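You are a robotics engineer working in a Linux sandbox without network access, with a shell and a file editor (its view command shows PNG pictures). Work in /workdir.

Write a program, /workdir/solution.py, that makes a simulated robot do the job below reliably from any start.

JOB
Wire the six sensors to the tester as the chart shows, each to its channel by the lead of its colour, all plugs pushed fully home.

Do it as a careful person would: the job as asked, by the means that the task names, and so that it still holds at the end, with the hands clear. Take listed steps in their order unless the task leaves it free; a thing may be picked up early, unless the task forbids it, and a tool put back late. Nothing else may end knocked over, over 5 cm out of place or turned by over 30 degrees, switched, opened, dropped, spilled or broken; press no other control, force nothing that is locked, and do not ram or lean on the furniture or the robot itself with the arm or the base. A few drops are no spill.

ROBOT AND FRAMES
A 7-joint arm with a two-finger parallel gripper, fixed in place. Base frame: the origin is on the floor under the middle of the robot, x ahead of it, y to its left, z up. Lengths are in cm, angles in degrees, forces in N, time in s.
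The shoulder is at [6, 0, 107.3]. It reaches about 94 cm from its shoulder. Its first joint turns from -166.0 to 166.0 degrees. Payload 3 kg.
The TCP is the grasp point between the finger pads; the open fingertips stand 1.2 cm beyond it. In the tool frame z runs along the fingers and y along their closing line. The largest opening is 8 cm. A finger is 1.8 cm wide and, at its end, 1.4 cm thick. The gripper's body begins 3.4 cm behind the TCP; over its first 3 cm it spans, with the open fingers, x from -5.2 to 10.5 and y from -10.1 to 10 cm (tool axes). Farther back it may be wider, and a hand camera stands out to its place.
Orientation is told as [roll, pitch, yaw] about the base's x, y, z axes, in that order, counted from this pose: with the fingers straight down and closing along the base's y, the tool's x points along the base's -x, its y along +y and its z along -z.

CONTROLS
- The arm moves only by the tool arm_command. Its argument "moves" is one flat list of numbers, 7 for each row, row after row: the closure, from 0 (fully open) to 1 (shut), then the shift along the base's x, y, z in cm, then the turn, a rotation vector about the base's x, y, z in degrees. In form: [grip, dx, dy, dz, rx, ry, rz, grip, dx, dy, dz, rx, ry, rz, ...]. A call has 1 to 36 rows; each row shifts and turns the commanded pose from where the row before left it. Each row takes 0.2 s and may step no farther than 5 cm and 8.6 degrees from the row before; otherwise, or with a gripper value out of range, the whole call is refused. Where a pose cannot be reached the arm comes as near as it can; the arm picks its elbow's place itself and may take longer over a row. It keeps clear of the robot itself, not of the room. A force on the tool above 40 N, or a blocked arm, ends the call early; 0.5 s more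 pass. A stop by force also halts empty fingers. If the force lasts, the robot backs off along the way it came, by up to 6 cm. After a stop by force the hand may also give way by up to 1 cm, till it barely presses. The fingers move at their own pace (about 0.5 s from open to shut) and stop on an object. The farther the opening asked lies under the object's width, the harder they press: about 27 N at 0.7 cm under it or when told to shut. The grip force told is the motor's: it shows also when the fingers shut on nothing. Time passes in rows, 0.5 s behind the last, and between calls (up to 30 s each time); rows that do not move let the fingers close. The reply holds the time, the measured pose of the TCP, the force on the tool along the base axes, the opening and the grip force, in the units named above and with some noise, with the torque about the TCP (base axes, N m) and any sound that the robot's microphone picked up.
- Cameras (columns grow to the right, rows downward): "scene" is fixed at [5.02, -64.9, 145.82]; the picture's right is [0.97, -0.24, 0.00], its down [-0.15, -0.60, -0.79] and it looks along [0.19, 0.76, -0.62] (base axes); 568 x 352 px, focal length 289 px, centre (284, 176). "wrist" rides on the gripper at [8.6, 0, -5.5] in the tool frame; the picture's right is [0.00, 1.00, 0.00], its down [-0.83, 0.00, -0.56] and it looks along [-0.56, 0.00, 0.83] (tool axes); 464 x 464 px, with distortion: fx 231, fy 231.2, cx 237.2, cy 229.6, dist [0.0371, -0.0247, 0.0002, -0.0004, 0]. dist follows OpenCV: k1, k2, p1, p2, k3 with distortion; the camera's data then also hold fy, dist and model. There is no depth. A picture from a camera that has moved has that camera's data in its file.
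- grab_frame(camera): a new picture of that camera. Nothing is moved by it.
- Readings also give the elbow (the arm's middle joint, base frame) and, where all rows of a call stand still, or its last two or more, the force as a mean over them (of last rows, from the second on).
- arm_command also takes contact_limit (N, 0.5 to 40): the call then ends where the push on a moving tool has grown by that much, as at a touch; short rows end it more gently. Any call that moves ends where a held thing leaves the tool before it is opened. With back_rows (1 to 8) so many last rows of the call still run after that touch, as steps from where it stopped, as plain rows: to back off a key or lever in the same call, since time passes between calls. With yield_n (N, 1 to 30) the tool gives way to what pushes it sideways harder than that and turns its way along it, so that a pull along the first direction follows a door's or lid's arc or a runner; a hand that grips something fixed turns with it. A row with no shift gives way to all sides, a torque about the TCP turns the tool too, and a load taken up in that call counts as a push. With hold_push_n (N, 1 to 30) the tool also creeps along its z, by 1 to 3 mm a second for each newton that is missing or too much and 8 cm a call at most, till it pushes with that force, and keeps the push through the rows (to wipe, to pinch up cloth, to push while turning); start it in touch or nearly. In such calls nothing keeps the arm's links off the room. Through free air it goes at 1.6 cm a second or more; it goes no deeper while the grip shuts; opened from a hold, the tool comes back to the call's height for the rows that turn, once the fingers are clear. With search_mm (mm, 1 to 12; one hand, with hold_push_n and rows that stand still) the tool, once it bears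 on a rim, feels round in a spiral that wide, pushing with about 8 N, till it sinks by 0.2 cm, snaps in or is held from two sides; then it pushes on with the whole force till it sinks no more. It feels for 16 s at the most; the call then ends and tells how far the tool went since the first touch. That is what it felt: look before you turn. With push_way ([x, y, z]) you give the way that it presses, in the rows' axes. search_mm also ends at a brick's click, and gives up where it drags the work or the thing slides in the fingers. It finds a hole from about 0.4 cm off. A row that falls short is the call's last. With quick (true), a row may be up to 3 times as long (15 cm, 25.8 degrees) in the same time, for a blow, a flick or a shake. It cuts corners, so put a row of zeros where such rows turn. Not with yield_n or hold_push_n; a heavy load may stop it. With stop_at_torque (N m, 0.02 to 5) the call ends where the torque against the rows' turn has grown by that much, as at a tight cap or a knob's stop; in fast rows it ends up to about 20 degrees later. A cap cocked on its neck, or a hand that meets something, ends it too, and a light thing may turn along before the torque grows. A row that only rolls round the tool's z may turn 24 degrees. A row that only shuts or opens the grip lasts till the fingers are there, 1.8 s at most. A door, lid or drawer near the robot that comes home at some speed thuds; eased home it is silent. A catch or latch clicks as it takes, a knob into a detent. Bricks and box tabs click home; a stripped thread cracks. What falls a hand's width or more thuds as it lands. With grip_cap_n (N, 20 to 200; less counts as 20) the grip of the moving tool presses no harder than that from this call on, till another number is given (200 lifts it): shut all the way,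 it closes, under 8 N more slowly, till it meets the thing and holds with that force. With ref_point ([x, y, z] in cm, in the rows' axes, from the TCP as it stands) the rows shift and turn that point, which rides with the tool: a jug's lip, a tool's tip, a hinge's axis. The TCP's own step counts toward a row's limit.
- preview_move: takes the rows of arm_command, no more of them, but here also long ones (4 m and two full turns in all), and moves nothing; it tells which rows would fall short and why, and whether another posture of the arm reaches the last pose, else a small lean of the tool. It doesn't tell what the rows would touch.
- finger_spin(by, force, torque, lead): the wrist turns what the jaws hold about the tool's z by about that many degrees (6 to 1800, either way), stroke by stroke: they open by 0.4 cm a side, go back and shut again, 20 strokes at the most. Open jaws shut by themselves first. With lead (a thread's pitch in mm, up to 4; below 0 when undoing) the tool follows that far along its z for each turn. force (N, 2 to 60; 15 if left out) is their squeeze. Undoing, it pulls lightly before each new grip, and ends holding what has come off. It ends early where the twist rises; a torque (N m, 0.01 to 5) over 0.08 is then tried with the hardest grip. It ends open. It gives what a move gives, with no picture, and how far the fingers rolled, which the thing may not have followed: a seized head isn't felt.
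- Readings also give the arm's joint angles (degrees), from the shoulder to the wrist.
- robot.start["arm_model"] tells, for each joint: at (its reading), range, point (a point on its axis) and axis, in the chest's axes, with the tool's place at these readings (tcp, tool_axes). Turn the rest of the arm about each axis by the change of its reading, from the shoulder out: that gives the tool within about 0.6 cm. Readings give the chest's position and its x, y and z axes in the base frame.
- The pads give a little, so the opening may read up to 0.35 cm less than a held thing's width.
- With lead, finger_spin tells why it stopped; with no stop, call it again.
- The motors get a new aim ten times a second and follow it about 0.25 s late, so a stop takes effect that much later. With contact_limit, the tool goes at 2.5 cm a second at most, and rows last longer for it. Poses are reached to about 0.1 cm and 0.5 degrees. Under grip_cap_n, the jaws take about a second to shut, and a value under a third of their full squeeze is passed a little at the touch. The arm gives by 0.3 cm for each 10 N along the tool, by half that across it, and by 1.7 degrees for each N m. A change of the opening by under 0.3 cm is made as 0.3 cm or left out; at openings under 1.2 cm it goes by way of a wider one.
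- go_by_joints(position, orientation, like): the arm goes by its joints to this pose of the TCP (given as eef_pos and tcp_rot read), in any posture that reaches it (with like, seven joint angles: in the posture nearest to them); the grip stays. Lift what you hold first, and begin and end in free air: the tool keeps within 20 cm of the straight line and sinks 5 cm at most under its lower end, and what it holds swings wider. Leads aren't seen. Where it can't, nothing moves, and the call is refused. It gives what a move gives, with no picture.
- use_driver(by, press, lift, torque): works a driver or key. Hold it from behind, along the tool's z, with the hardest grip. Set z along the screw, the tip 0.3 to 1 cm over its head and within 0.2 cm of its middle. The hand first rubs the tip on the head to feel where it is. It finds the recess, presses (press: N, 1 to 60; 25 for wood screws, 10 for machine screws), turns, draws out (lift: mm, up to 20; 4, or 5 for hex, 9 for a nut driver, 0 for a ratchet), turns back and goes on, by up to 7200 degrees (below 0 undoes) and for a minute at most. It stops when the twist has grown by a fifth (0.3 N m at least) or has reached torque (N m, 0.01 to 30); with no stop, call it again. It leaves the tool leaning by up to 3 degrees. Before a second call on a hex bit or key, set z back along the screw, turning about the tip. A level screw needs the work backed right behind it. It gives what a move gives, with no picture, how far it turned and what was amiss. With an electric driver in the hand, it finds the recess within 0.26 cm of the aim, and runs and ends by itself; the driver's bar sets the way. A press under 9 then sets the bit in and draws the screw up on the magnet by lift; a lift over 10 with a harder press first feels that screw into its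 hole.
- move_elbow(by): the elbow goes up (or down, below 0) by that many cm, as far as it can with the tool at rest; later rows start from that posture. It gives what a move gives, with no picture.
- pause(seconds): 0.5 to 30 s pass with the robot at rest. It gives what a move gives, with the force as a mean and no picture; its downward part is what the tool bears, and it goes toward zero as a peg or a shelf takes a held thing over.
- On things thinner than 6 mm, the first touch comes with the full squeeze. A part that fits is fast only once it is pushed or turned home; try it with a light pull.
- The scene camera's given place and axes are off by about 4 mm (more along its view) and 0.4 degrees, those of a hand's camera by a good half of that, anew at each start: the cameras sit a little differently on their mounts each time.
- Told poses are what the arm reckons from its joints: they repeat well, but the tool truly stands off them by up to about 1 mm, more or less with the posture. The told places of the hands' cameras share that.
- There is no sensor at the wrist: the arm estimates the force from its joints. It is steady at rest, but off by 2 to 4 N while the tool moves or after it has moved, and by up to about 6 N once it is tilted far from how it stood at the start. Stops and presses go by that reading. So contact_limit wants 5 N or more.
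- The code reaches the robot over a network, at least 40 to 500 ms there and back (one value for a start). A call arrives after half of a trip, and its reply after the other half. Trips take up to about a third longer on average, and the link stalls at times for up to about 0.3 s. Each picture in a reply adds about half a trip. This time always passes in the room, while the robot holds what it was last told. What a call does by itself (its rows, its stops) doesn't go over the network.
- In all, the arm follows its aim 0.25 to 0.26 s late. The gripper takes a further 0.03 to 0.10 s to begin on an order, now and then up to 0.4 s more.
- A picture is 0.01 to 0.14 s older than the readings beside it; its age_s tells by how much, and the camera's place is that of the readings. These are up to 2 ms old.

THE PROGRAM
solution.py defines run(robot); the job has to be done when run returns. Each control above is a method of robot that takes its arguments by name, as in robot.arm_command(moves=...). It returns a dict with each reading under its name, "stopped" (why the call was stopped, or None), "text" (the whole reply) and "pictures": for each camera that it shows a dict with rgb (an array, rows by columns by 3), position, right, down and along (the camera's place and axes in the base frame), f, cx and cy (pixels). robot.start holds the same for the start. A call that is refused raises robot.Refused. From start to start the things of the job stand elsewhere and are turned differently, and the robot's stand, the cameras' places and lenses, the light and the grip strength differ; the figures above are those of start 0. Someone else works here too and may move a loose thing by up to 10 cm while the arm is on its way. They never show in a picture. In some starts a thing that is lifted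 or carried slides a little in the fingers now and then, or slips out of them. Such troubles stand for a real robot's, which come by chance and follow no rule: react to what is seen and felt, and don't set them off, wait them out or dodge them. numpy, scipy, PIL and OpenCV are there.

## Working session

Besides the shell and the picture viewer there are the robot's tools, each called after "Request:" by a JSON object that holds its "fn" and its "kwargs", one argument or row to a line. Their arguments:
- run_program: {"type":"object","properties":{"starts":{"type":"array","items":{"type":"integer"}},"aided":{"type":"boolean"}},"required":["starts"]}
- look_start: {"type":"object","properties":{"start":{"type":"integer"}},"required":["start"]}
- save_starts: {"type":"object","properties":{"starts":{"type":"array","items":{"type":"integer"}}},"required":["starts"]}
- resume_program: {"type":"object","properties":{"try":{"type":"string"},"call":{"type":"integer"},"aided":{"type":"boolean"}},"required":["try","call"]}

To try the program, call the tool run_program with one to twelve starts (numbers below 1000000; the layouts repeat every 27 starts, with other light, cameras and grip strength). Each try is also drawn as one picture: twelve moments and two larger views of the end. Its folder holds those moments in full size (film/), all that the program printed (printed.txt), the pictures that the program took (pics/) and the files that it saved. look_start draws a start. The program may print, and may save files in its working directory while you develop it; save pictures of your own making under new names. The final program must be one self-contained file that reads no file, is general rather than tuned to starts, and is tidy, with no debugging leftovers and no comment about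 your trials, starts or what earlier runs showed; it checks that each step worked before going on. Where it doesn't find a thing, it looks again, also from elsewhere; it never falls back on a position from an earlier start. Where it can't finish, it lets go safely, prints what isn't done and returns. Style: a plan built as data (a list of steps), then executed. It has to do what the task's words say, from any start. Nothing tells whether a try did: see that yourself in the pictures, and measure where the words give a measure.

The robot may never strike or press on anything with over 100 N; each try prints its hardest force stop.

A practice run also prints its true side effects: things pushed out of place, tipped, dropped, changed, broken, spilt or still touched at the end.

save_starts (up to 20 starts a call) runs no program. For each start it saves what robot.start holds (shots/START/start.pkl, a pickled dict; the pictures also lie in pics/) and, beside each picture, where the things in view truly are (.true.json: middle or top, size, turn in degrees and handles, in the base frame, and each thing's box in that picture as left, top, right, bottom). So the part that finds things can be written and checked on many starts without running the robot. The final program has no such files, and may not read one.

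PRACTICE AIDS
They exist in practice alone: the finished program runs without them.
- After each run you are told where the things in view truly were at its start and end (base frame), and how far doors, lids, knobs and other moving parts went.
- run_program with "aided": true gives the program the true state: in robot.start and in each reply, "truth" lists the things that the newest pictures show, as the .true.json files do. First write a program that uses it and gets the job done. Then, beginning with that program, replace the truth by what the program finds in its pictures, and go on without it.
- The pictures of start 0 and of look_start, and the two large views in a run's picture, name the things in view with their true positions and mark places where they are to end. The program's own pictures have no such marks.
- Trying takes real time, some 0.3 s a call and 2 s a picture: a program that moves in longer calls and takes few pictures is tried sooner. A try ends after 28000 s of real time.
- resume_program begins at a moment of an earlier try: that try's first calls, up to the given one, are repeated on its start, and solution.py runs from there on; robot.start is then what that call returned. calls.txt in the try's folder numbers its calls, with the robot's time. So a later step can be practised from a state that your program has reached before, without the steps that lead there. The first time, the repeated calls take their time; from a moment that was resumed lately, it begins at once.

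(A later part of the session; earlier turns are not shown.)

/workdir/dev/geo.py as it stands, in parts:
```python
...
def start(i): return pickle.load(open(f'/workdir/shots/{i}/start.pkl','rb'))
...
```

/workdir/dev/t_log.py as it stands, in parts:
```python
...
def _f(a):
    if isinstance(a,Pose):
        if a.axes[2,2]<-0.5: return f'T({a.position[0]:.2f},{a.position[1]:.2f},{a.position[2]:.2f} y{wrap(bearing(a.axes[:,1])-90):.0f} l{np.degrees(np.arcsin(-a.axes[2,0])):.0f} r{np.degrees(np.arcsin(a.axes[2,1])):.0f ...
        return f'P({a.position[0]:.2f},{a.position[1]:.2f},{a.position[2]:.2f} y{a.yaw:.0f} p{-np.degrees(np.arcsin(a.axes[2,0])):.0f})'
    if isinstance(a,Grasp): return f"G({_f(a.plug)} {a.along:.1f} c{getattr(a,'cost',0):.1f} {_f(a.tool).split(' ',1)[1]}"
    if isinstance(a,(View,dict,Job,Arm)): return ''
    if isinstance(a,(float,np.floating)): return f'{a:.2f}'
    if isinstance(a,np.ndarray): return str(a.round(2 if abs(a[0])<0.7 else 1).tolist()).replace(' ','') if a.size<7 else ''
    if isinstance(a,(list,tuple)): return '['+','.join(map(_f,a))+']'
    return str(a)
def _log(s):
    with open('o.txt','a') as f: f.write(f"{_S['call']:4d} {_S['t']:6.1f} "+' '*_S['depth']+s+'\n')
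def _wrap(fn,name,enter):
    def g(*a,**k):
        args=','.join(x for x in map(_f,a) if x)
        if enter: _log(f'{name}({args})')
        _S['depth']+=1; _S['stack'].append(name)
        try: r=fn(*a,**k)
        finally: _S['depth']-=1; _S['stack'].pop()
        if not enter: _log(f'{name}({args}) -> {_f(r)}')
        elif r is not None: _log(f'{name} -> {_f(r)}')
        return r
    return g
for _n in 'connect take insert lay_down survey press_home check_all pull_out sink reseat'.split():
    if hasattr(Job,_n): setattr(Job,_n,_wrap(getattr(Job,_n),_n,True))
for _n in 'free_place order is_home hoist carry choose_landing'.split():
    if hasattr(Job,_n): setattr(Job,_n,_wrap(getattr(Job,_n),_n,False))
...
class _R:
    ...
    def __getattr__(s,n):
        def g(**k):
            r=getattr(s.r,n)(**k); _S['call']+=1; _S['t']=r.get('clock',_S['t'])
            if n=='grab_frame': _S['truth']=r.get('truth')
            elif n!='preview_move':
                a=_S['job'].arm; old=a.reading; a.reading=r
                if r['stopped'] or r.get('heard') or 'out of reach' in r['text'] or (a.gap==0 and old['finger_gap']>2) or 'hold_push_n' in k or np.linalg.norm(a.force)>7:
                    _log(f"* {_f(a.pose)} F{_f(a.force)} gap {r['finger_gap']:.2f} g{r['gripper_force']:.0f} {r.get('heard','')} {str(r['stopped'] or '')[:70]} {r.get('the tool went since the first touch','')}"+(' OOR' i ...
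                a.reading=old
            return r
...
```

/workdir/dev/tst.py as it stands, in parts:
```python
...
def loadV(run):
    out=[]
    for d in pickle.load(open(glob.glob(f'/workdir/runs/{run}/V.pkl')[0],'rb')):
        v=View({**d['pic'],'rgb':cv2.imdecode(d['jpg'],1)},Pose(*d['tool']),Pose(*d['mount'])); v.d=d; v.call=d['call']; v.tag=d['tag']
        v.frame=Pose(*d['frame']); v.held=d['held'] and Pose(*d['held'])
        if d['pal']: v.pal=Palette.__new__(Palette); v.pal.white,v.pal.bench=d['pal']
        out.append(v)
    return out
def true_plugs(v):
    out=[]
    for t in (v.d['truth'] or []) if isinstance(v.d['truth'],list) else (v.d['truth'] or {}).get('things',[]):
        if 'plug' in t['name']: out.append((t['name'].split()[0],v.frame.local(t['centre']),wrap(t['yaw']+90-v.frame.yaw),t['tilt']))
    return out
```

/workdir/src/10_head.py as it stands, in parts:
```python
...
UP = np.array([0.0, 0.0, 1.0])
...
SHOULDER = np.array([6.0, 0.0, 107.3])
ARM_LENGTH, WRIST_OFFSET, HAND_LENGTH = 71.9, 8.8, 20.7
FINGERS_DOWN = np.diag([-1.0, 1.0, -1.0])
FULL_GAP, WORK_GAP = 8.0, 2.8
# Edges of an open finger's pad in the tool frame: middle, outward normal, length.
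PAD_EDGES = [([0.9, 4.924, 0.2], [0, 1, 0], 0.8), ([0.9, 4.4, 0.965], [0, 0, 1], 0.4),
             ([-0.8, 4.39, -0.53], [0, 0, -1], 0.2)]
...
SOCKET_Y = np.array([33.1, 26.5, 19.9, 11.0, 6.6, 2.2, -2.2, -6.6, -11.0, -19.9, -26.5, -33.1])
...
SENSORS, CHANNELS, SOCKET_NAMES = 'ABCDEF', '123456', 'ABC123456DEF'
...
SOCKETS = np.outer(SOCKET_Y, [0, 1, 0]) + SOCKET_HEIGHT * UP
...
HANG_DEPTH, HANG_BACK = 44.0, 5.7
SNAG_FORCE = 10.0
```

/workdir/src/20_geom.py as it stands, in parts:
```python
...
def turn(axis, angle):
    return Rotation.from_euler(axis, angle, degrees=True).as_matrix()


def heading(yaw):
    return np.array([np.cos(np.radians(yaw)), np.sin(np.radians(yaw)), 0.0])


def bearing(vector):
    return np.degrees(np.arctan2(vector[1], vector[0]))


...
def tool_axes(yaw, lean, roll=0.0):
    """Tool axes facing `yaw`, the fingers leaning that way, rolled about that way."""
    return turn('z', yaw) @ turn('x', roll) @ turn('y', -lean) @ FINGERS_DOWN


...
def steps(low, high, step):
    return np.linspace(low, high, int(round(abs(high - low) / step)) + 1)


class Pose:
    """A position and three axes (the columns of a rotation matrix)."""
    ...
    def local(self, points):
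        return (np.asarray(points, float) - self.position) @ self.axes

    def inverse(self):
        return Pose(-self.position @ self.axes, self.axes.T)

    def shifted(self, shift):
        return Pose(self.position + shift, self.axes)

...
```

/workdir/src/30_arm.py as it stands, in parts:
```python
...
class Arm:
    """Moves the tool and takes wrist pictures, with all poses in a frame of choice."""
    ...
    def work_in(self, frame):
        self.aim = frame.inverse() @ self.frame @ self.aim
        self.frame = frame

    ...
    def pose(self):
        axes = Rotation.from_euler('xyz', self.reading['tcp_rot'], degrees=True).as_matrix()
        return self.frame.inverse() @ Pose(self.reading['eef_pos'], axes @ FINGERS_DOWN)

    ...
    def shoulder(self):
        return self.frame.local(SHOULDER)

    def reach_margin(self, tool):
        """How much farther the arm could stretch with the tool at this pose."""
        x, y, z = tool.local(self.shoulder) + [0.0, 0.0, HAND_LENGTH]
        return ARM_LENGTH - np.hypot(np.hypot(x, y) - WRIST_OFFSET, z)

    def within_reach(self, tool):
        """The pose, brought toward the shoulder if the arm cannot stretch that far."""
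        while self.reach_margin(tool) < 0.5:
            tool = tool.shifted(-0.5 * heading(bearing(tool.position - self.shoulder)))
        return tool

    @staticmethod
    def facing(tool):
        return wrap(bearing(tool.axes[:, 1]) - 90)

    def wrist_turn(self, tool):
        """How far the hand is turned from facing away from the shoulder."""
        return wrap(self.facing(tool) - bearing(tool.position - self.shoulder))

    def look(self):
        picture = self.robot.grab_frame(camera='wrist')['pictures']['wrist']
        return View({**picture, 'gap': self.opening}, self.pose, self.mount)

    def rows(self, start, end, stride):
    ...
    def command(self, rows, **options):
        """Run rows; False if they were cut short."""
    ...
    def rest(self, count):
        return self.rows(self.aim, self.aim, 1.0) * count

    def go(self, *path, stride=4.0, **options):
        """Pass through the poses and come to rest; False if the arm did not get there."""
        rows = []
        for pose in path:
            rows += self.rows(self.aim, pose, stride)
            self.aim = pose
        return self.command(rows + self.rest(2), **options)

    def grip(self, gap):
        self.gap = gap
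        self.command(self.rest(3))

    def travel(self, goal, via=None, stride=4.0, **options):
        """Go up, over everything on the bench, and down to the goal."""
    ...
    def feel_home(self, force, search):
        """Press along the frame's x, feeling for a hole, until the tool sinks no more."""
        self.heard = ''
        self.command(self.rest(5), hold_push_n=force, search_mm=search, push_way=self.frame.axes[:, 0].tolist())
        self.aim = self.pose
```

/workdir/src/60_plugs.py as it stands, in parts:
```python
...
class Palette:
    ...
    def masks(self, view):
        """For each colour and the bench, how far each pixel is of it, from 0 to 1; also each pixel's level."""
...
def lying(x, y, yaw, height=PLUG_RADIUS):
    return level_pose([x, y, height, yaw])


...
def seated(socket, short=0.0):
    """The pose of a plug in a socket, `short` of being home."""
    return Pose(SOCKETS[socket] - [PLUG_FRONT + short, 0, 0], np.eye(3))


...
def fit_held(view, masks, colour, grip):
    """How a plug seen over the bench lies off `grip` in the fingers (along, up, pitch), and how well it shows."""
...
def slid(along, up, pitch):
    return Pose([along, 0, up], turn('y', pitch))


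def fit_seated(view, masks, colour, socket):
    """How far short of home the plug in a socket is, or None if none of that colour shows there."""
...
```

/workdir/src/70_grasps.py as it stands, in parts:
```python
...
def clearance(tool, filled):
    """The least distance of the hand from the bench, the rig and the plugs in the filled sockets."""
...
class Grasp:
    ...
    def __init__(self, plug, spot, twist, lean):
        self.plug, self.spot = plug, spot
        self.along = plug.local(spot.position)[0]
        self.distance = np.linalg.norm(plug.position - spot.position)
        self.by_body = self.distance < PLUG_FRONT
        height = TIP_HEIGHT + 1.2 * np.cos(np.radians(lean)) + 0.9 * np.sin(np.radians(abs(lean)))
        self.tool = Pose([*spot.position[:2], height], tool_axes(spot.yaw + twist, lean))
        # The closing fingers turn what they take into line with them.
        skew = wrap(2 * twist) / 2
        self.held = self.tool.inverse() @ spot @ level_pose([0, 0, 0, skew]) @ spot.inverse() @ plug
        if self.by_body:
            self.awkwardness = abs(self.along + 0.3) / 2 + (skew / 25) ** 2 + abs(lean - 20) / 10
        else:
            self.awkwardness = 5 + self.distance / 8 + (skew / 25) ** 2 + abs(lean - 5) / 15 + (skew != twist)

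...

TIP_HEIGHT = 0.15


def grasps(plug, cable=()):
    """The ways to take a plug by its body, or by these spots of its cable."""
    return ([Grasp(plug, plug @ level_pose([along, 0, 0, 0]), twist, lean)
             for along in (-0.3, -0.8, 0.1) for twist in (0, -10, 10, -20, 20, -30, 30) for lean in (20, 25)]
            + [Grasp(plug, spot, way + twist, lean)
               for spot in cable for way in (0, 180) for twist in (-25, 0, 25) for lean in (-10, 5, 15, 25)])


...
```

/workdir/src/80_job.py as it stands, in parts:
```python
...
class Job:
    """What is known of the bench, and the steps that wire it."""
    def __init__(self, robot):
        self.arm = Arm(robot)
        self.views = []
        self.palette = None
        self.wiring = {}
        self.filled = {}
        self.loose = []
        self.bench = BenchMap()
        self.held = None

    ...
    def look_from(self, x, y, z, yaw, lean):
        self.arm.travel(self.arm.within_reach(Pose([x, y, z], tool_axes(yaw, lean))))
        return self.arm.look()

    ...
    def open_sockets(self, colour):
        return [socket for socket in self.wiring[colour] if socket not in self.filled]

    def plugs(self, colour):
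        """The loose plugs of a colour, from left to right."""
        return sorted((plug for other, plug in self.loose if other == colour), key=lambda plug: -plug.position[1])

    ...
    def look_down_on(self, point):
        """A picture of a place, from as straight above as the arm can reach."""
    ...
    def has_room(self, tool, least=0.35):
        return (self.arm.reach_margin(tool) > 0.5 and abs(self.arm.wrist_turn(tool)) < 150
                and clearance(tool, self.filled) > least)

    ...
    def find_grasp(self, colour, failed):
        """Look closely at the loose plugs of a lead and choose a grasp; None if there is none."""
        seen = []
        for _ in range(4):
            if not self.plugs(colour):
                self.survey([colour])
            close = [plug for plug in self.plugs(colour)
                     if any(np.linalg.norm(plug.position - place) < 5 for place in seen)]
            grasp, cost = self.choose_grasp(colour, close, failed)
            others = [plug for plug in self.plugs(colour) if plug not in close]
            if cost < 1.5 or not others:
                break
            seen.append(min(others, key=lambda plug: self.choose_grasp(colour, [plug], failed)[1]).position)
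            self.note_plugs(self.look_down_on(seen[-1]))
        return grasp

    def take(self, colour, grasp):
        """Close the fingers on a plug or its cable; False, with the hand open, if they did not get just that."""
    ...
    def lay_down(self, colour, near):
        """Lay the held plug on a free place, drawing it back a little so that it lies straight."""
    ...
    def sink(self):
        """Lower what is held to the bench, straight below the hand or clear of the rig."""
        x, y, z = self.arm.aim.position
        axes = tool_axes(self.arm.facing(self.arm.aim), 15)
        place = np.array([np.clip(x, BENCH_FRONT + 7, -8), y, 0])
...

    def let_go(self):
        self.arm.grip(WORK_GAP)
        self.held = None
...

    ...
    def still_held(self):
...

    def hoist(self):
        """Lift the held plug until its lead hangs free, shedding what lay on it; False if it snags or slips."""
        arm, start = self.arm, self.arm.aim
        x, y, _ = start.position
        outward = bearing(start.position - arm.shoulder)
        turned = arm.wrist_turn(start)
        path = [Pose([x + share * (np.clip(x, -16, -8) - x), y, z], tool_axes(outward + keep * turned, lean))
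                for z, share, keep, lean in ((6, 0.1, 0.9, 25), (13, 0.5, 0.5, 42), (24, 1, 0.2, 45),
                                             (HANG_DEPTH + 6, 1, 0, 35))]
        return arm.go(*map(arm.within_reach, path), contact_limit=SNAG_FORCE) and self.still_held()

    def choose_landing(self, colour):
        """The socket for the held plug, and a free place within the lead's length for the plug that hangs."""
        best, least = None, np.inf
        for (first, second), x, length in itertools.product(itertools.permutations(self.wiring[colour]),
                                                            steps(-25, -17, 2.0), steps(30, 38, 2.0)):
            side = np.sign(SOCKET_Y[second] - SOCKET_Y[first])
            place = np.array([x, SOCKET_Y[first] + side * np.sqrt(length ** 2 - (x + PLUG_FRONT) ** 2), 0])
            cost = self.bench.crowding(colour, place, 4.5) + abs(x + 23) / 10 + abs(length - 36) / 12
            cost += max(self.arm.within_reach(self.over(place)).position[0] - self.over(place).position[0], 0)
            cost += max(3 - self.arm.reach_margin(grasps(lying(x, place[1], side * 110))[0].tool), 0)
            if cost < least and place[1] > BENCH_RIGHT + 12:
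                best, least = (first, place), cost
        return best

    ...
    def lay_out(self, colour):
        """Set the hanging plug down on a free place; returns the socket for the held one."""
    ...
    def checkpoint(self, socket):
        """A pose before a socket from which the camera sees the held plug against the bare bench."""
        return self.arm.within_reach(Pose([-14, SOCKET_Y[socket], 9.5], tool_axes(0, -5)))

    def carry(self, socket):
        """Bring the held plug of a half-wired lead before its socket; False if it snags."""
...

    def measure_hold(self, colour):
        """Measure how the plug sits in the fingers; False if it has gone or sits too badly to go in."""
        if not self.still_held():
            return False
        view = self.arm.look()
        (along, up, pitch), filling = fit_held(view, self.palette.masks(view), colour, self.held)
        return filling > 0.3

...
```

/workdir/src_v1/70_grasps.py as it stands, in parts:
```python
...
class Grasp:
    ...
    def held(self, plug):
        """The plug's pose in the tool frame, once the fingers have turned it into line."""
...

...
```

```bash
cd /workdir; python3 - <<'EOF'
p='/workdir/src/80_job.py'; s=open(p).read()
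a=s.index("    def measure_hold(self, colour):")
s=s[:a]+'''    def measure_hold(self, colour, socket):
        """Measure how the plug sits in the fingers; False if it has gone or sits too badly to go in."""
        if not self.still_held():
            return False
        view = self.arm.look()
        slide, filling = fit_held(view, self.palette.masks(view), colour, self.held)
        if filling < 0.7:
            return False
        self.held = self.held @ slid(*slide)
        tool = self.before_socket(socket, -0.15)
        offset = seated(socket, -0.15).local(tool.position)
        return (8 < self.arm.lean(tool) < 34 and -1.2 < offset[0] and offset[2] < 1.35
                and clearance(tool, self.filled) > 0.1)

    # Putting a plug into its socket.

    def before_socket(self, socket, short):
        """The tool's pose with the held plug `short` of home, rolled as far as reach demands."""
        def tool(roll, short):
            return seated(socket, short) @ Pose(np.zeros(3), turn('x', roll)) @ self.held.inverse()

        def worth(roll):
            room = clearance(tool(roll, 0), self.filled)
            return min(self.arm.reach_margin(tool(roll, -0.8)), 1.5) + 3 * min(room, 0.3) - abs(roll) / 100

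        return tool(max(steps(-20, 20, 5.0), key=worth), short)

    def shortfall(self, socket):
        return seated(socket).position[0] - (self.arm.pose @ self.held).position[0]

    def push(self, socket):
        """Push the held plug straight in, harder if it has entered but not snapped; True if it is in."""
        arm = self.arm
        arm.heard = ''
        for force in (24, 32):
            arm.go(self.before_socket(socket, -1.3), stride=0.12, contact_limit=force)
            arm.go(arm.pose)
            if 'snap' in arm.heard or self.shortfall(socket) > 0.65:
                break
        return 'snap' in arm.heard or self.shortfall(socket) < 0.15

    def insert(self, colour, socket):
        """Put the held plug into a socket and let go of it; False, still holding it, if it does not go in."""
        arm = self.arm
        for search in (False, True):
            if not self.measure_hold(colour, socket):
                return False
            ready = self.before_socket(socket, 1.6)
            if not arm.go(ready.shifted([-1, 0, 4]), ready, contact_limit=SNAG_FORCE):
                arm.go(arm.aim.shifted([-2, 0, 3]), self.checkpoint(socket), contact_limit=SNAG_FORCE)
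                continue
            arm.heard = ''
            if search:
                arm.feel_home(20, 5)
            if 'snap' in arm.heard or self.push(socket):
                self.release(colour, socket)
                return True
            self.withdraw(socket)
        return False

    def release(self, colour, socket):
        self.filled[socket] = colour
        if 'snap' in self.arm.heard:
            self.snapped.add(socket)
        self.let_go()

    def withdraw(self, socket):
        """Draw the held plug straight out of a socket and back to where its hold is measured."""
        self.arm.go(self.arm.aim.shifted([-2, 0, 0]), stride=0.2)
        self.arm.go(self.arm.aim.shifted(4 * UP), self.checkpoint(socket), contact_limit=SNAG_FORCE)

    def regrip(self, socket):
        """Take hold of the plug in a socket again; False, with the hand open, if there is none."""
        self.filled.pop(socket)
        self.snapped.discard(socket)
        self.held = Pose([-0.7, 0, 0.8], tool_axes(0, 20)).inverse()
        tool = self.before_socket(socket, 0)
        self.arm.travel(tool.shifted(4 * UP))
        if self.arm.go(tool, stride=0.5, contact_limit=SNAG_FORCE):
            self.arm.grip(0.0)
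            if 1.1 < self.arm.opening < 1.6:
                return True
        self.let_go()
        return False

    def is_home(self, socket, view=None):
        """Whether the right plug shows in a socket, fully home."""
        view = view or self.look_down_on(SOCKETS[socket] - [4, 0, 0])
        short = fit_seated(view, self.palette.masks(view), self.filled[socket], socket)
        return short is not None and short < (0.2 if socket in self.snapped else 0.08)

    def secure(self, socket):
        """Look at the plug in a socket; push it again if it is not home, and take it out if that does not help."""
        colour = self.filled[socket]
        if self.is_home(socket) or not self.regrip(socket):
            return
        self.push(socket)
        self.release(colour, socket)
        if not self.is_home(socket) and socket not in self.snapped and self.regrip(socket):
            self.withdraw(socket)
            self.put_aside(colour, lying(-14, SOCKET_Y[socket], 0))

    def put_aside(self, colour, near):
        if self.arm.opening > 0.08:
            self.lay_down(colour, near)
        else:
            self.let_go()

    def place_plug(self, colour, near):
        """Put the plug just taken into its socket, or else lay it where it can be taken better."""
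        sockets = self.open_sockets(colour)
        if self.hoist() if len(sockets) == 2 else self.carry(sockets[0]):
            socket = self.lay_out(colour) if len(sockets) == 2 else sockets[0]
            if self.insert(colour, socket):
                self.secure(socket)
                return
            near = lying(-14, SOCKET_Y[socket], 0)
        self.put_aside(colour, near)

    def start_afresh(self, colour):
        """Pull out the one plug of a lead that is in, and lay the lead out anew by that plug."""
        for socket in set(self.wiring[colour]) & set(self.filled):
            if self.regrip(socket):
                self.withdraw(socket)
                self.place_plug(colour, lying(-12, SOCKET_Y[socket], 0))

    def connect(self, colour):
        """Put both plugs of a lead into their sockets."""
        failed = []
        for attempt in range(12):
            if not self.open_sockets(colour):
                return
            grasp = self.find_grasp(colour, failed)
            if len(self.open_sockets(colour)) == 1 and (not grasp or attempt == 7):
                self.start_afresh(colour)
            elif not grasp:
                return
            elif not self.take(colour, grasp):
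                failed.append(grasp.spot.position)
            elif grasp.by_body:
                self.place_plug(colour, grasp.plug)
            else:
                self.lay_down(colour, grasp.plug)

    def inspect(self):
        """Look at all plugs in their sockets, three at a time, and secure those in doubt."""
        for group in np.arange(len(SOCKETS)).reshape(-1, 3).tolist():
            view = self.look_down_on(SOCKETS[group[1]] - [4, 0, 0])
            for socket in group:
                if socket in self.filled and not self.is_home(socket, view):
                    self.secure(socket)

    def clear_hand(self):
        if self.held:
            self.sink()
            self.let_go()
        self.look_from(-16, 0, 28, 0, 0)
'''
s=s.replace("        self.filled = {}\n","        self.filled = {}\n        self.snapped = set()\n",1)
s=s.replace('''        return (self.arm.reach_margin(tool) > 0.5 and abs(self.arm.wrist_turn(tool)) < 150
                and clearance(tool, self.filled) > least)''','''        return (self.arm.reach_margin(tool) > 0.5 and self.arm.bend_margin(tool) > 3
                and abs(self.arm.wrist_turn(tool)) < 150 and clearance(tool, self.filled) > least)''')
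a=s.index("        path = [Pose([x + share"); b=s.index("    def choose_landing")
s=s[:a]+'''        path = []
        for z, share, keep, most in ((6, 0.2, 0.9, 25), (13, 0.8, 0.5, 40), (24, 1, 0.2, 45), (HANG_DEPTH + 6, 1, 0, 35)):
            poses = [Pose([x + share * (np.clip(x, -15, -8) - x), y, z], tool_axes(outward + keep * turned, lean))
                     for lean in steps(most, 10, 5.0)]
            path.append(arm.within_reach(next((pose for pose in poses if arm.bend_margin(pose) > 8), poses[-1])))
        return arm.go(*path, contact_limit=SNAG_FORCE) and self.still_held()

'''+s[b:]
s=s.replace("Pose([-14, SOCKET_Y[socket], 9.5], tool_axes(0, -5))","Pose([-16, SOCKET_Y[socket], 9.0], tool_axes(0, -8))")
s=s.replace('''        seen = []
        for _ in range(4):
            if not self.plugs(colour):''','''        seen = []
        for _ in range(5):
            if not self.plugs(colour):''')
open(p,'w').write(s)

p='/workdir/src/30_arm.py'; s=open(p).read()
s=s.replace('''    def within_reach(self, tool):''','''    def bend_margin(self, tool):
        """How many degrees farther the wrist could lean the tool away from the shoulder."""
        flange = tool([0, 0, -HAND_LENGTH]) - self.shoulder
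        lean = np.arcsin(tool.axes[:, 2] @ heading(bearing(flange)))
        out, up = np.hypot(*flange[:2]) - WRIST_OFFSET * np.cos(lean), flange[2] - WRIST_OFFSET * np.sin(lean)
        span = np.hypot(out, up)
        at_wrist = np.arccos(np.clip((FOREARM ** 2 + span ** 2 - UPPER_ARM ** 2) / (2 * FOREARM * span), -1, 1))
        return WRIST_BEND - np.degrees(at_wrist - np.arctan2(up, out) + lean)

    def within_reach(self, tool):''')
s=s.replace("return ARM_LENGTH - np.hypot","return UPPER_ARM + FOREARM - np.hypot")
s=s.replace('''    def wrist_turn(self, tool):''','''    @staticmethod
    def lean(tool):
        return np.degrees(np.arcsin(-tool.axes[2, 0]))

    def wrist_turn(self, tool):''')
s=s.replace('''        return self.command(rows + self.rest(2), **options)
''','''        arrived = self.command(rows + self.rest(2), **options)
        if np.linalg.norm(self.force) < 6 and np.linalg.norm(self.pose.position - self.aim.position) > 0.3:
            self.aim = self.pose
        return arrived
''')
open(p,'w').write(s)
p='/workdir/src/10_head.py'; s=open(p).read()
s=s.replace("ARM_LENGTH, WRIST_OFFSET, HAND_LENGTH = 71.9, 8.8, 20.7","UPPER_ARM, FOREARM, WRIST_OFFSET, HAND_LENGTH = 32.65, 39.25, 8.8, 20.7\nWRIST_BEND = 111.0")
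s=s.replace("FULL_GAP, WORK_GAP = 8.0, 2.8\n","FULL_GAP, WORK_GAP = 8.0, 2.8\nTIP_HEIGHT = 0.15\n")
open(p,'w').write(s)
p='/workdir/src/70_grasps.py'; s=open(p).read()
s=s.replace("TIP_HEIGHT = 0.15\n\n\n","").replace("(-0.3, -0.8, 0.1)","(-0.4, -0.8, 0.0)").replace("abs(self.along + 0.3) / 2","abs(self.along + 0.4)")
open(p,'w').write(s)
p='/workdir/dev/t_log.py'; s=open(p).read()
s=s.replace("'connect take insert lay_down survey press_home check_all pull_out sink reseat'","'connect take insert lay_down survey inspect regrip sink start_afresh withdraw'")
s=s.replace("'free_place order is_home hoist carry choose_landing'","'free_place order is_home hoist carry choose_landing measure_hold push'")
s=s.replace("if r['stopped'] or r.get('heard') or 'out of reach' in r['text'] or (a.gap==0 and old['finger_gap']>2) or 'hold_push_n' in k or np.linalg.norm(a.force)>7:","if r['stopped'] or r.get('heard') or 'out of reach' in r['text'] or (a.gap==0 and old['finger_gap']>2) or 'hold_push_n' in k or np.linalg.norm(a.force)>8:")
s=s.replace("""_log(f"* {_f(a.pose)}""","""_log(f"* {(_S['stack'] or [''])[-1]} {_f(a.pose)}""")
s=s.replace("str(a.round(2 if abs(a[0])<0.7 else 1).tolist())","str(a.round(2 if _S.get('fine') else 1).tolist())")
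s=s.replace("if not enter: _log(f'{name}({args}) -> {_f(r)}')","if not enter: _S['fine']=name=='fit_held'; _log(f'{name}({args}) -> {_f(r)}'); _S['fine']=False")
open(p,'w').write(s)
EOF
cat > src/90_run.py <<'EOF'


def run(robot):
    job = Job(robot)
    try:
        for step in (job.find_rig, job.measure_rig, job.read_chart, job.survey):
            step()
        order = job.order()
        for _ in range(3):
            for colour in order:
                if job.open_sockets(colour):
                    job.connect(colour)
            job.inspect()
            if len(job.filled) == len(SOCKETS):
                break
    except Unfinished as trouble:
        print('Not done:', trouble)
    job.clear_hand()
    print('open', [SOCKET_NAMES[s] for s in range(12) if s not in job.filled])
EOF
cat > dev/sm <<'EOF'
#!/usr/bin/env python3
# sm RUNPREFIX : unusual events only, and the true end state
import sys,re,glob,os
sys.path.insert(0,'/workdir/dev')
from tst import loadV,true_plugs,SOCKETS,np
for d in sorted(glob.glob(f'/workdir/runs/{sys.argv[1]}*'),key=lambda d:int(d.split('start')[1])):
    L=open(d+'/o.txt').read().split('\n'); out=[]; col=''; last=''
    for l in L:
        m=re.match(r' *(\d+) +[\d.]+ +(.*)',l)
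        if not m:
            if l.strip(): out.append(l.strip()[:150])
            continue
        n,t=m.groups()
        t=re.sub(r'stopped in row \d+: ','',t).replace('the force on the tool changed by as much as was asked','touch').replace('the force on the tool passed its limit at','STOP').replace(',0.70 ',' ')
        t=re.sub(r' [pr]-?0\)',')',t); t=re.sub(r'(\d+\.\d)\d(?=[, ])',r'\1',t) if t[:3]!='fit' and t[0]!='*' else t; t=re.sub(r' +',' ',t).strip(); t=re.sub(r'touch.*','touch',t); t=re.sub(r'(STOP \d+).*',r'\1',t)
        if t.startswith('connect'): col=t[8:-1]; out.append(f'\n  {n} {col.upper()}'); continue
        if t.startswith('inspect'): out.append(f'\n  {n} INSPECT'); continue
        if t.startswith('take('):
            c=float(re.search(r' c([\d.]+)',t)[1]); last=t[t.index('G('):-1]
            if c>2.5: out.append(f'{n} {last}'); last=''
            continue
        if t.startswith('fit_held'):
            v=[float(x) for x in re.findall(r'-?[\d.]+',t.split('->')[1])]
            if abs(v[0])>0.45 or abs(v[1]+0.05)>0.3 or abs(v[2])>4 or v[3]<0.75: out.append(f'{n} hold{v}')
            continue
        if t.startswith('fit_seated'):
            r=t.split('-> ')[1]
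            if r=='None' or float(r)>0.08: out.append(f'{n} {t[4:]}')
            continue
        if t.startswith('* take') and 'touch' not in t and 'STOP' not in t and 'OOR' not in t and 1.1<float(re.search(r'gap ([\d.]+)',t)[1])<1.48: continue
        if t.startswith('* push') and 'STOP' not in t and 'OOR' not in t and ('snap' in t or 'touch' not in t): continue
        if t.endswith('True') or t.startswith(('insert(','choose_landing','is_home','order','end','lay_down')) or (t.startswith('survey') and not col): continue
        if t.startswith('take ->'): t+=' '+last
        t=re.sub(r'^(still_lies|free_place|measure_hold)\(.*\) ->',r'\1',t)
        out.append(f'{n} {t}')
    txt='; '.join(out); txt=re.sub(r'(\n  \d+ [A-Z]+; )+(\n|$)',r'\2',txt+'; ')
    S={}
    for v in loadV(os.path.basename(d))[-14:]:
        if 'inspect' in v.tag:
            for c,p,y,t in true_plugs(v):
                s=int(np.linalg.norm(SOCKETS-p,axis=1).argmin())
                if np.linalg.norm(SOCKETS[s]-p)<3: S[s]=(c[0],p[0],t)
    xs=[S[s][1] for s in S]
    print(os.path.basename(d),L[-2].split()[:2],open(d+'/printed.txt').read().strip()[-80:],''.join(S[s][0] if s in S else '-' for s in range(12)),f'x {min(xs):.2f}..{max(xs):.2f}' if xs else '',txt)
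EOF
chmod +x dev/sm; dev/mk; python3 - <<'EOF'
import sys; sys.path.insert(0,'/workdir/dev')
from tst import *
class R: start=geo.start(3)
a=Arm(R); v=loadV('010_start3')[20]; a.work_in(v.frame); print(a.shoulder)
for p,y,l in (([-20.13,-17.1,12.41],-21,40),([-23.6,-17.3,1.6],-27,20),([-24,-17.3,1.6],90,20),([-15,-17.3,24],0,45),([-15,-17.3,50],0,35)): print(a.bend_margin(Pose(p,tool_axes(y,l))))
j=Job(R); j.arm=a; j.held=grasps(lying(-10,0,0))[0].held
for s in (0,3,11): t=j.before_socket(s,-0.15); print(t.position,clearance(t,{}),seated(s,-0.15).local(t.position),a.lean(t))
j.held=Pose([-0.7, 0, 0.8], tool_axes(0, 20)).inverse()
for s in (0,3,11): t=j.before_socket(s,-0.15); print(t.position,clearance(t,{}))
EOF
```

```text
[-70.18  -7.17  33.34]
0.5296602197164617
15.685575213223103
55.18222366540457
14.922423759869133
71.35286243874165
[-1.85 33.1   5.01] 0.5938524693018807 [-0.4   0.    0.89] 19.999999999999996
[-1.85 11.    5.01] 0.46843022299133574 [-0.4   0.    0.89] 19.999999999999996
[ -1.85 -33.1    5.01] 0.5938524693018807 [-0.4   0.    0.89] 19.999999999999996
[-2.15 33.1   4.92] 0.8938524693018801
[-2.15 11.    4.92] 0.6001005281168172
[ -2.15 -33.1    4.92] 0.8938524693018801
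```

Request:
{"fn": "run_program", "kwargs": {
  "starts": [0,6,16,20,22,26],
  "aided": true
}}

```text
start 0: the program ran to its end; ended at 1202 s after 633 calls; force stops 0; side effects: none; picture: runs/011_start0/film.png
truly, at the start (base frame, cm): yellow lead middle [58.3, 37.2, 74.3]; yellow plug middle [70.1, 39.4, 74.7], turned -89.0 degrees; yellow plug middle [70.2, 32.4, 74.7], turned -89.0 degrees; blue lead middle [58.9, 52.8, 74.3]; blue plug middle [68.6, 60.7, 74.7], turned -67.0 degrees; blue plug middle [71.3, 54.2, 74.7], turned -67.0 degrees; red lead middle [52.3, 20.0, 74.3]; red plug middle [64.5, 17.1, 74.7], turned -119.0 degrees; red plug middle [61.0, 11.0, 74.7], turned -119.0 degrees; purple lead middle [50.4, 31.1, 74.3]; purple plug middle [62.9, 32.0, 74.7], turned -102.0 degrees; purple plug middle [61.4, 25.1, 74.7], turned -102.0 degrees; white lead middle [58.1, -20.4, 74.3]; white plug middle [67.4, -12.1, 74.7], turned -65.0 degrees; white plug middle [70.4, -18.4, 74.7], turned -64.0 degrees; orange lead middle [43.0, 5.0, 74.2]
truly, at the end (base frame, cm): yellow lead middle [62.7, 40.4, 75.6]; yellow plug middle [73.0, 51.1, 78.2], turned -90.0 degrees; yellow plug middle [73.0, 29.0, 78.2], turned -91.0 degrees; blue lead middle [58.9, 52.8, 74.3]; blue plug middle [71.3, 54.2, 74.7], turned -67.0 degrees; red lead middle [62.5, 26.6, 75.9]; red plug middle [73.0, 37.8, 78.2], turned -89.0 degrees; red plug middle [73.0, 15.8, 78.2], turned -91.0 degrees; purple lead middle [63.4, 11.0, 75.9]; purple plug middle [73.0, 24.6, 78.2], turned -90.0 degrees; purple plug middle [73.0, -1.9, 78.2], turned -90.0 degrees; white lead middle [61.9, -0.5, 75.5]; white plug middle [73.0, 7.0, 78.2], turned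 -90.0 degrees; white plug middle [73.0, -8.5, 78.2], turned -90.0 degrees; orange lead middle [63.4, -1.6, 76.0]; orange plug middle [73.0, 11.4, 78.2], turned -89.0 degrees
open ['B', '3']

start 6: the program ran to its end; ended at 987 s after 321 calls; force stops 0; side effects: none; picture: runs/011_start6/film.png
truly, at the start (base frame, cm): yellow lead middle [14.0, 37.3, 74.3]; yellow plug middle [17.1, 49.3, 74.7], turned -31.0 degrees; yellow plug middle [23.1, 45.8, 74.7], turned -31.0 degrees; blue lead middle [1.5, 54.3, 74.3]; blue plug middle [4.7, 66.3, 74.7], turned -31.0 degrees; blue plug middle [10.7, 62.7, 74.7], turned -31.0 degrees; red lead middle [32.7, 37.3, 74.3]; red plug middle [42.9, 44.6, 74.7], turned -71.0 degrees; red plug middle [45.1, 38.0, 74.7], turned -72.0 degrees; purple lead middle [24.3, 29.8, 74.4]; purple plug middle [33.3, 38.5, 74.7], turned -58.0 degrees; purple plug middle [36.2, 32.6, 74.7], turned -62.0 degrees; white lead middle [42.6, 5.1, 74.2]; white plug middle [51.3, 14.0, 74.7], turned -61.0 degrees; white plug middle [54.7, 7.9, 74.7], turned -61.0 degrees; orange lead middle [48.1, 21.2, 74.3]
truly, at the end (base frame, cm): yellow lead middle [20.0, 54.9, 76.4]; yellow plug middle [34.6, 54.4, 78.2], turned 136.0 degrees; yellow plug middle [19.0, 70.0, 78.2], turned -45.0 degrees; blue lead middle [25.4, 49.5, 75.9]; blue plug middle [23.7, 65.4, 78.2], turned -45.0 degrees; blue plug middle [40.8, 48.2, 78.2], turned -45.0 degrees; red lead middle [29.2, 45.2, 75.7]; red plug middle [28.3, 60.7, 78.2], turned -45.0 degrees; red plug middle [43.9, 45.1, 78.2], turned -45.0 degrees; purple lead middle [40.7, 34.9, 75.9]; purple plug middle [37.7, 51.3, 78.2], turned -45.0 degrees; purple plug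 middle [56.5, 32.5, 78.2], turned -44.0 degrees; white lead middle [47.4, 25.8, 75.7]; white plug middle [50.2, 38.9, 78.2], turned -45.0 degrees; white plug middle [61.1, 27.9, 78.2], turned -45.0 degrees; orange lead middle [50.0, 25.7, 75.7]
open []

start 16: the program crashed; ended at 1117 s after 400 calls; force stops 0; side effects: none; picture: runs/011_start16/film.png
truly, at the start (base frame, cm): yellow lead middle [9.9, 49.0, 74.3]; yellow plug middle [12.0, 61.3, 74.7], turned -26.0 degrees; yellow plug middle [18.3, 58.2, 74.7], turned -26.0 degrees; blue lead middle [5.6, 65.7, 74.3]; blue plug middle [8.8, 77.7, 74.7], turned -31.0 degrees; blue plug middle [14.8, 74.1, 74.7], turned -31.0 degrees; red lead middle [34.1, 38.9, 74.3]; red plug middle [38.2, 50.7, 74.7], turned -35.0 degrees; red plug middle [43.9, 46.7, 74.7], turned -35.0 degrees; purple lead middle [20.6, 57.9, 74.3]; purple plug middle [22.2, 70.9, 74.7], turned -48.0 degrees; purple plug middle [26.9, 65.7, 74.7], turned -48.0 degrees; white lead middle [48.8, 23.3, 74.3]; white plug middle [57.2, 32.5, 74.7], turned -59.0 degrees; white plug middle [60.8, 26.6, 74.7], turned -59.0 degrees; orange lead middle [37.8, 26.5, 74.3]
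truly, at the end (base frame, cm): yellow lead middle [7.7, 64.4, 75.2]; yellow plug middle [15.4, 80.6, 78.1], turned -45.0 degrees; yellow plug middle [15.1, 53.3, 74.7], turned -34.0 degrees; blue lead middle [25.2, 38.5, 74.6]; blue plug middle [36.4, 46.7, 74.7], turned 153.0 degrees; blue plug middle [21.0, 52.3, 74.9], turned 177.0 degrees; red lead middle [25.8, 56.1, 76.3]; red plug middle [40.4, 55.7, 78.2], turned 135.0 degrees; red plug middle [24.8, 71.3, 78.2], turned -45.0 degrees; purple lead middle [37.9, 45.4, 76.0]; purple plug middle [34.2, 61.9, 78.2], turned -44.0 degrees; purple plug middle [52.9, 43.2, 78.2], turned -45.0 degrees; white lead middle [45.2, 35.4, 76.1]; white plug middle [57.6, 38.5, 78.2], turned 135.0 degrees; white plug middle [46.6, 49.5, 78.2], turned -45.0 degrees; orange lead middle [45.8, 36.6, 76.7]
def _con2(self,colour,*a): _S['colour']=colour; return _con(self,colour,*a)
                                                           ~~~~^^^^^^^^^^^^^^^^
  File "solution.py", line 1360, in g
    try: r=fn(*a,**k)
           ~~^^^^^^^^
  File "solution.py", line 1300, in connect
    elif not self.take(colour, grasp):
             ~~~~~~~~~^^^^^^^^^^^^^^^
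  File "solution.py", line 1360, in g
    try: r=fn(*a,**k)
           ~~^^^^^^^^
  File "solution.py", line 1041, in take
    if grasp.by_body and not still_lies(view, self.palette.masks(view), colour, grasp.plug):
                             ~~~~~~~~~~^^^^^^^^^^^^^^^^^^^^^^^^^^^^^^^^^^^^^^^^^^^^^^^^^^^^
  File "solution.py", line 1360, in g
    try: r=fn(*a,**k)
           ~~^^^^^^^^
  File "solution.py", line 653, in still_lies
    patch = PlugPatch(view, masks, colour, plug.position)
  File "solution.py", line 609, in __init__
    self.black = np.clip((0.8 - level / (np.percentile(level, 60) + 0.01)) / 0.35, 0, 1)
                                         ~~~~~~~~~~~~~^^^^^^^^^^^
    return _quantile_unchecked(
        a, q, axis, out, overwrite_input, method, keepdims, weights)
    return _ureduce(a,
                    func=_quantile_ureduce_func,
    ...<5 lines>...
                    overwrite_input=overwrite_input,
                    method=method)
    r = func(a, **kwargs)
    result = _quantile(arr,
                       quantiles=q,
    ...<2 lines>...
                       out=out,
                       weights=wgt)
    slices_having_nans = np.isnan(arr[-1, ...])
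                                  ~~~^^^^^^^^^
IndexError: index -1 is out of bounds for axis 0 with size 0

start 20: the program ran to its end; ended at 834 s after 288 calls; force stops 0; side effects: none; picture: runs/011_start20/film.png
truly, at the start (base frame, cm): yellow lead middle [53.1, 24.7, 74.3]; yellow plug middle [64.9, 28.5, 74.7], turned -88.0 degrees; yellow plug middle [65.1, 21.5, 74.7], turned -88.0 degrees; blue lead middle [52.4, 34.6, 74.3]; blue plug middle [63.2, 40.9, 74.7], turned -76.0 degrees; blue plug middle [64.9, 34.1, 74.7], turned -76.0 degrees; red lead middle [64.9, -3.4, 74.3]; red plug middle [76.9, -0.1, 74.7], turned -91.0 degrees; red plug middle [76.8, -7.1, 74.7], turned -91.0 degrees; purple lead middle [62.2, 15.2, 74.3]; purple plug middle [71.9, 23.7, 74.7], turned -76.0 degrees; purple plug middle [73.6, 16.9, 74.7], turned -76.0 degrees; white lead middle [51.6, -38.1, 74.3]; white plug middle [60.4, -29.2, 74.7], turned -61.0 degrees; white plug middle [63.8, -35.3, 74.7], turned -61.0 degrees; orange lead middle [64.1, -22.2, 74.3]
truly, at the end (base frame, cm): yellow lead middle [67.9, 24.7, 76.1]; yellow plug middle [78.0, 14.0, 78.2], turned 90.0 degrees; yellow plug middle [78.0, 36.1, 78.2], turned -90.0 degrees; blue lead middle [67.9, 17.0, 75.9]; blue plug middle [78.0, 29.5, 78.2], turned -90.0 degrees; blue plug middle [78.0, 5.2, 78.2], turned -91.0 degrees; red lead middle [68.1, 11.4, 76.3]; red plug middle [78.0, 22.9, 78.2], turned 120.0 degrees; red plug middle [78.0, 0.8, 78.2], turned -90.0 degrees; purple lead middle [68.6, -4.2, 75.9]; purple plug middle [78.0, 9.6, 78.2], turned -89.0 degrees; purple plug middle [78.0, -16.9, 78.2], turned -91.0 degrees; white lead middle [67.1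, -16.7, 76.1]; white plug middle [78.0, -23.5, 78.2], turned 90.0 degrees; white plug middle [78.0, -8.0, 78.2], turned -90.0 degrees; orange lead middle [68.6, -17.0, 76.5]
open []

start 22: the program ran to its end; ended at 804 s after 283 calls; force stops 0; side effects: none; picture: runs/011_start22/film.png
truly, at the start (base frame, cm): yellow lead middle [11.7, 45.5, 74.3]; yellow plug middle [12.0, 58.0, 74.7], turned -18.0 degrees; yellow plug middle [18.7, 55.8, 74.7], turned -18.0 degrees; blue lead middle [3.9, 63.9, 74.3]; blue plug middle [7.8, 75.7, 74.7], turned -34.0 degrees; blue plug middle [13.5, 71.7, 74.7], turned -34.0 degrees; red lead middle [30.5, 33.4, 74.4]; red plug middle [32.3, 45.6, 74.7], turned -25.0 degrees; red plug middle [38.7, 42.9, 74.7], turned -27.0 degrees; purple lead middle [18.1, 60.8, 74.6]; purple plug middle [26.9, 68.0, 74.7], turned -69.0 degrees; purple plug middle [29.4, 61.4, 74.7], turned -69.0 degrees; white lead middle [47.5, 16.2, 74.3]; white plug middle [53.3, 27.2, 74.7], turned -44.0 degrees; white plug middle [58.3, 22.3, 74.7], turned -44.0 degrees; orange lead middle [36.0, 33.8, 74.3]
truly, at the end (base frame, cm): yellow lead middle [15.8, 65.8, 76.1]; yellow plug middle [31.1, 65.0, 78.2], turned -45.0 degrees; yellow plug middle [15.5, 80.7, 78.2], turned 135.0 degrees; blue lead middle [22.1, 59.9, 75.8]; blue plug middle [20.1, 76.0, 78.2], turned -45.0 degrees; blue plug middle [37.3, 58.8, 78.2], turned -45.0 degrees; red lead middle [25.3, 57.3, 76.1]; red plug middle [40.4, 55.7, 78.2], turned -46.0 degrees; red plug middle [24.8, 71.3, 78.2], turned 135.0 degrees; purple lead middle [37.8, 45.3, 76.7]; purple plug middle [52.9, 43.2, 78.2], turned 134.0 degrees; purple plug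 middle [34.2, 61.9, 78.2], turned -45.0 degrees; white lead middle [44.0, 36.3, 75.6]; white plug middle [46.6, 49.5, 78.2], turned -45.0 degrees; white plug middle [57.6, 38.5, 78.2], turned -45.0 degrees; orange lead middle [46.0, 36.6, 76.0]
open []

start 26: the program ran to its end; ended at 888 s after 305 calls; force stops 0; side effects: none; picture: runs/011_start26/film.png
truly, at the start (base frame, cm): yellow lead middle [22.6, 66.7, 74.3]; yellow plug middle [32.6, 74.1, 74.7], turned -70.0 degrees; yellow plug middle [35.0, 67.5, 74.7], turned -70.0 degrees; blue lead middle [16.5, 54.9, 74.3]; blue plug middle [22.0, 66.1, 74.7], turned -43.0 degrees; blue plug middle [27.2, 61.3, 74.7], turned -42.0 degrees; red lead middle [49.7, 39.6, 74.3]; red plug middle [56.3, 50.2, 74.7], turned -48.0 degrees; red plug middle [61.0, 45.0, 74.7], turned -48.0 degrees; purple lead middle [32.5, 46.7, 74.3]; purple plug middle [41.7, 55.1, 74.7], turned -64.0 degrees; purple plug middle [44.8, 48.8, 74.7], turned -64.0 degrees; white lead middle [52.2, 16.9, 74.2]; white plug middle [61.8, 24.7, 74.7], turned -67.0 degrees; white plug middle [64.5, 18.3, 74.7], turned -67.0 degrees; orange lead middle [61.2, 28.1, 74.3]
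truly, at the end (base frame, cm): yellow lead middle [30.4, 65.3, 75.7]; yellow plug middle [29.6, 80.7, 78.2], turned -45.0 degrees; yellow plug middle [45.2, 65.0, 78.2], turned -45.0 degrees; blue lead middle [35.5, 60.5, 75.9]; blue plug middle [34.3, 76.0, 78.2], turned -44.0 degrees; blue plug middle [51.4, 58.8, 78.2], turned -46.0 degrees; red lead middle [39.5, 56.4, 76.3]; red plug middle [54.6, 55.7, 78.2], turned -45.0 degrees; red plug middle [38.9, 71.3, 78.2], turned 135.0 degrees; purple lead middle [51.2, 46.4, 75.9]; purple plug middle [67.1, 43.2, 78.2], turned -45.0 degrees; purple plug middle [48.3, 61.9, 78.2], turned 134.0 degrees; white lead middle [58.1, 36.2, 75.9]; white plug middle [60.8, 49.5, 78.2], turned -45.0 degrees; white plug middle [71.8, 38.5, 78.2], turned -45.0 degrees; orange lead middle [61.0, 37.1, 76.3]
open []
```

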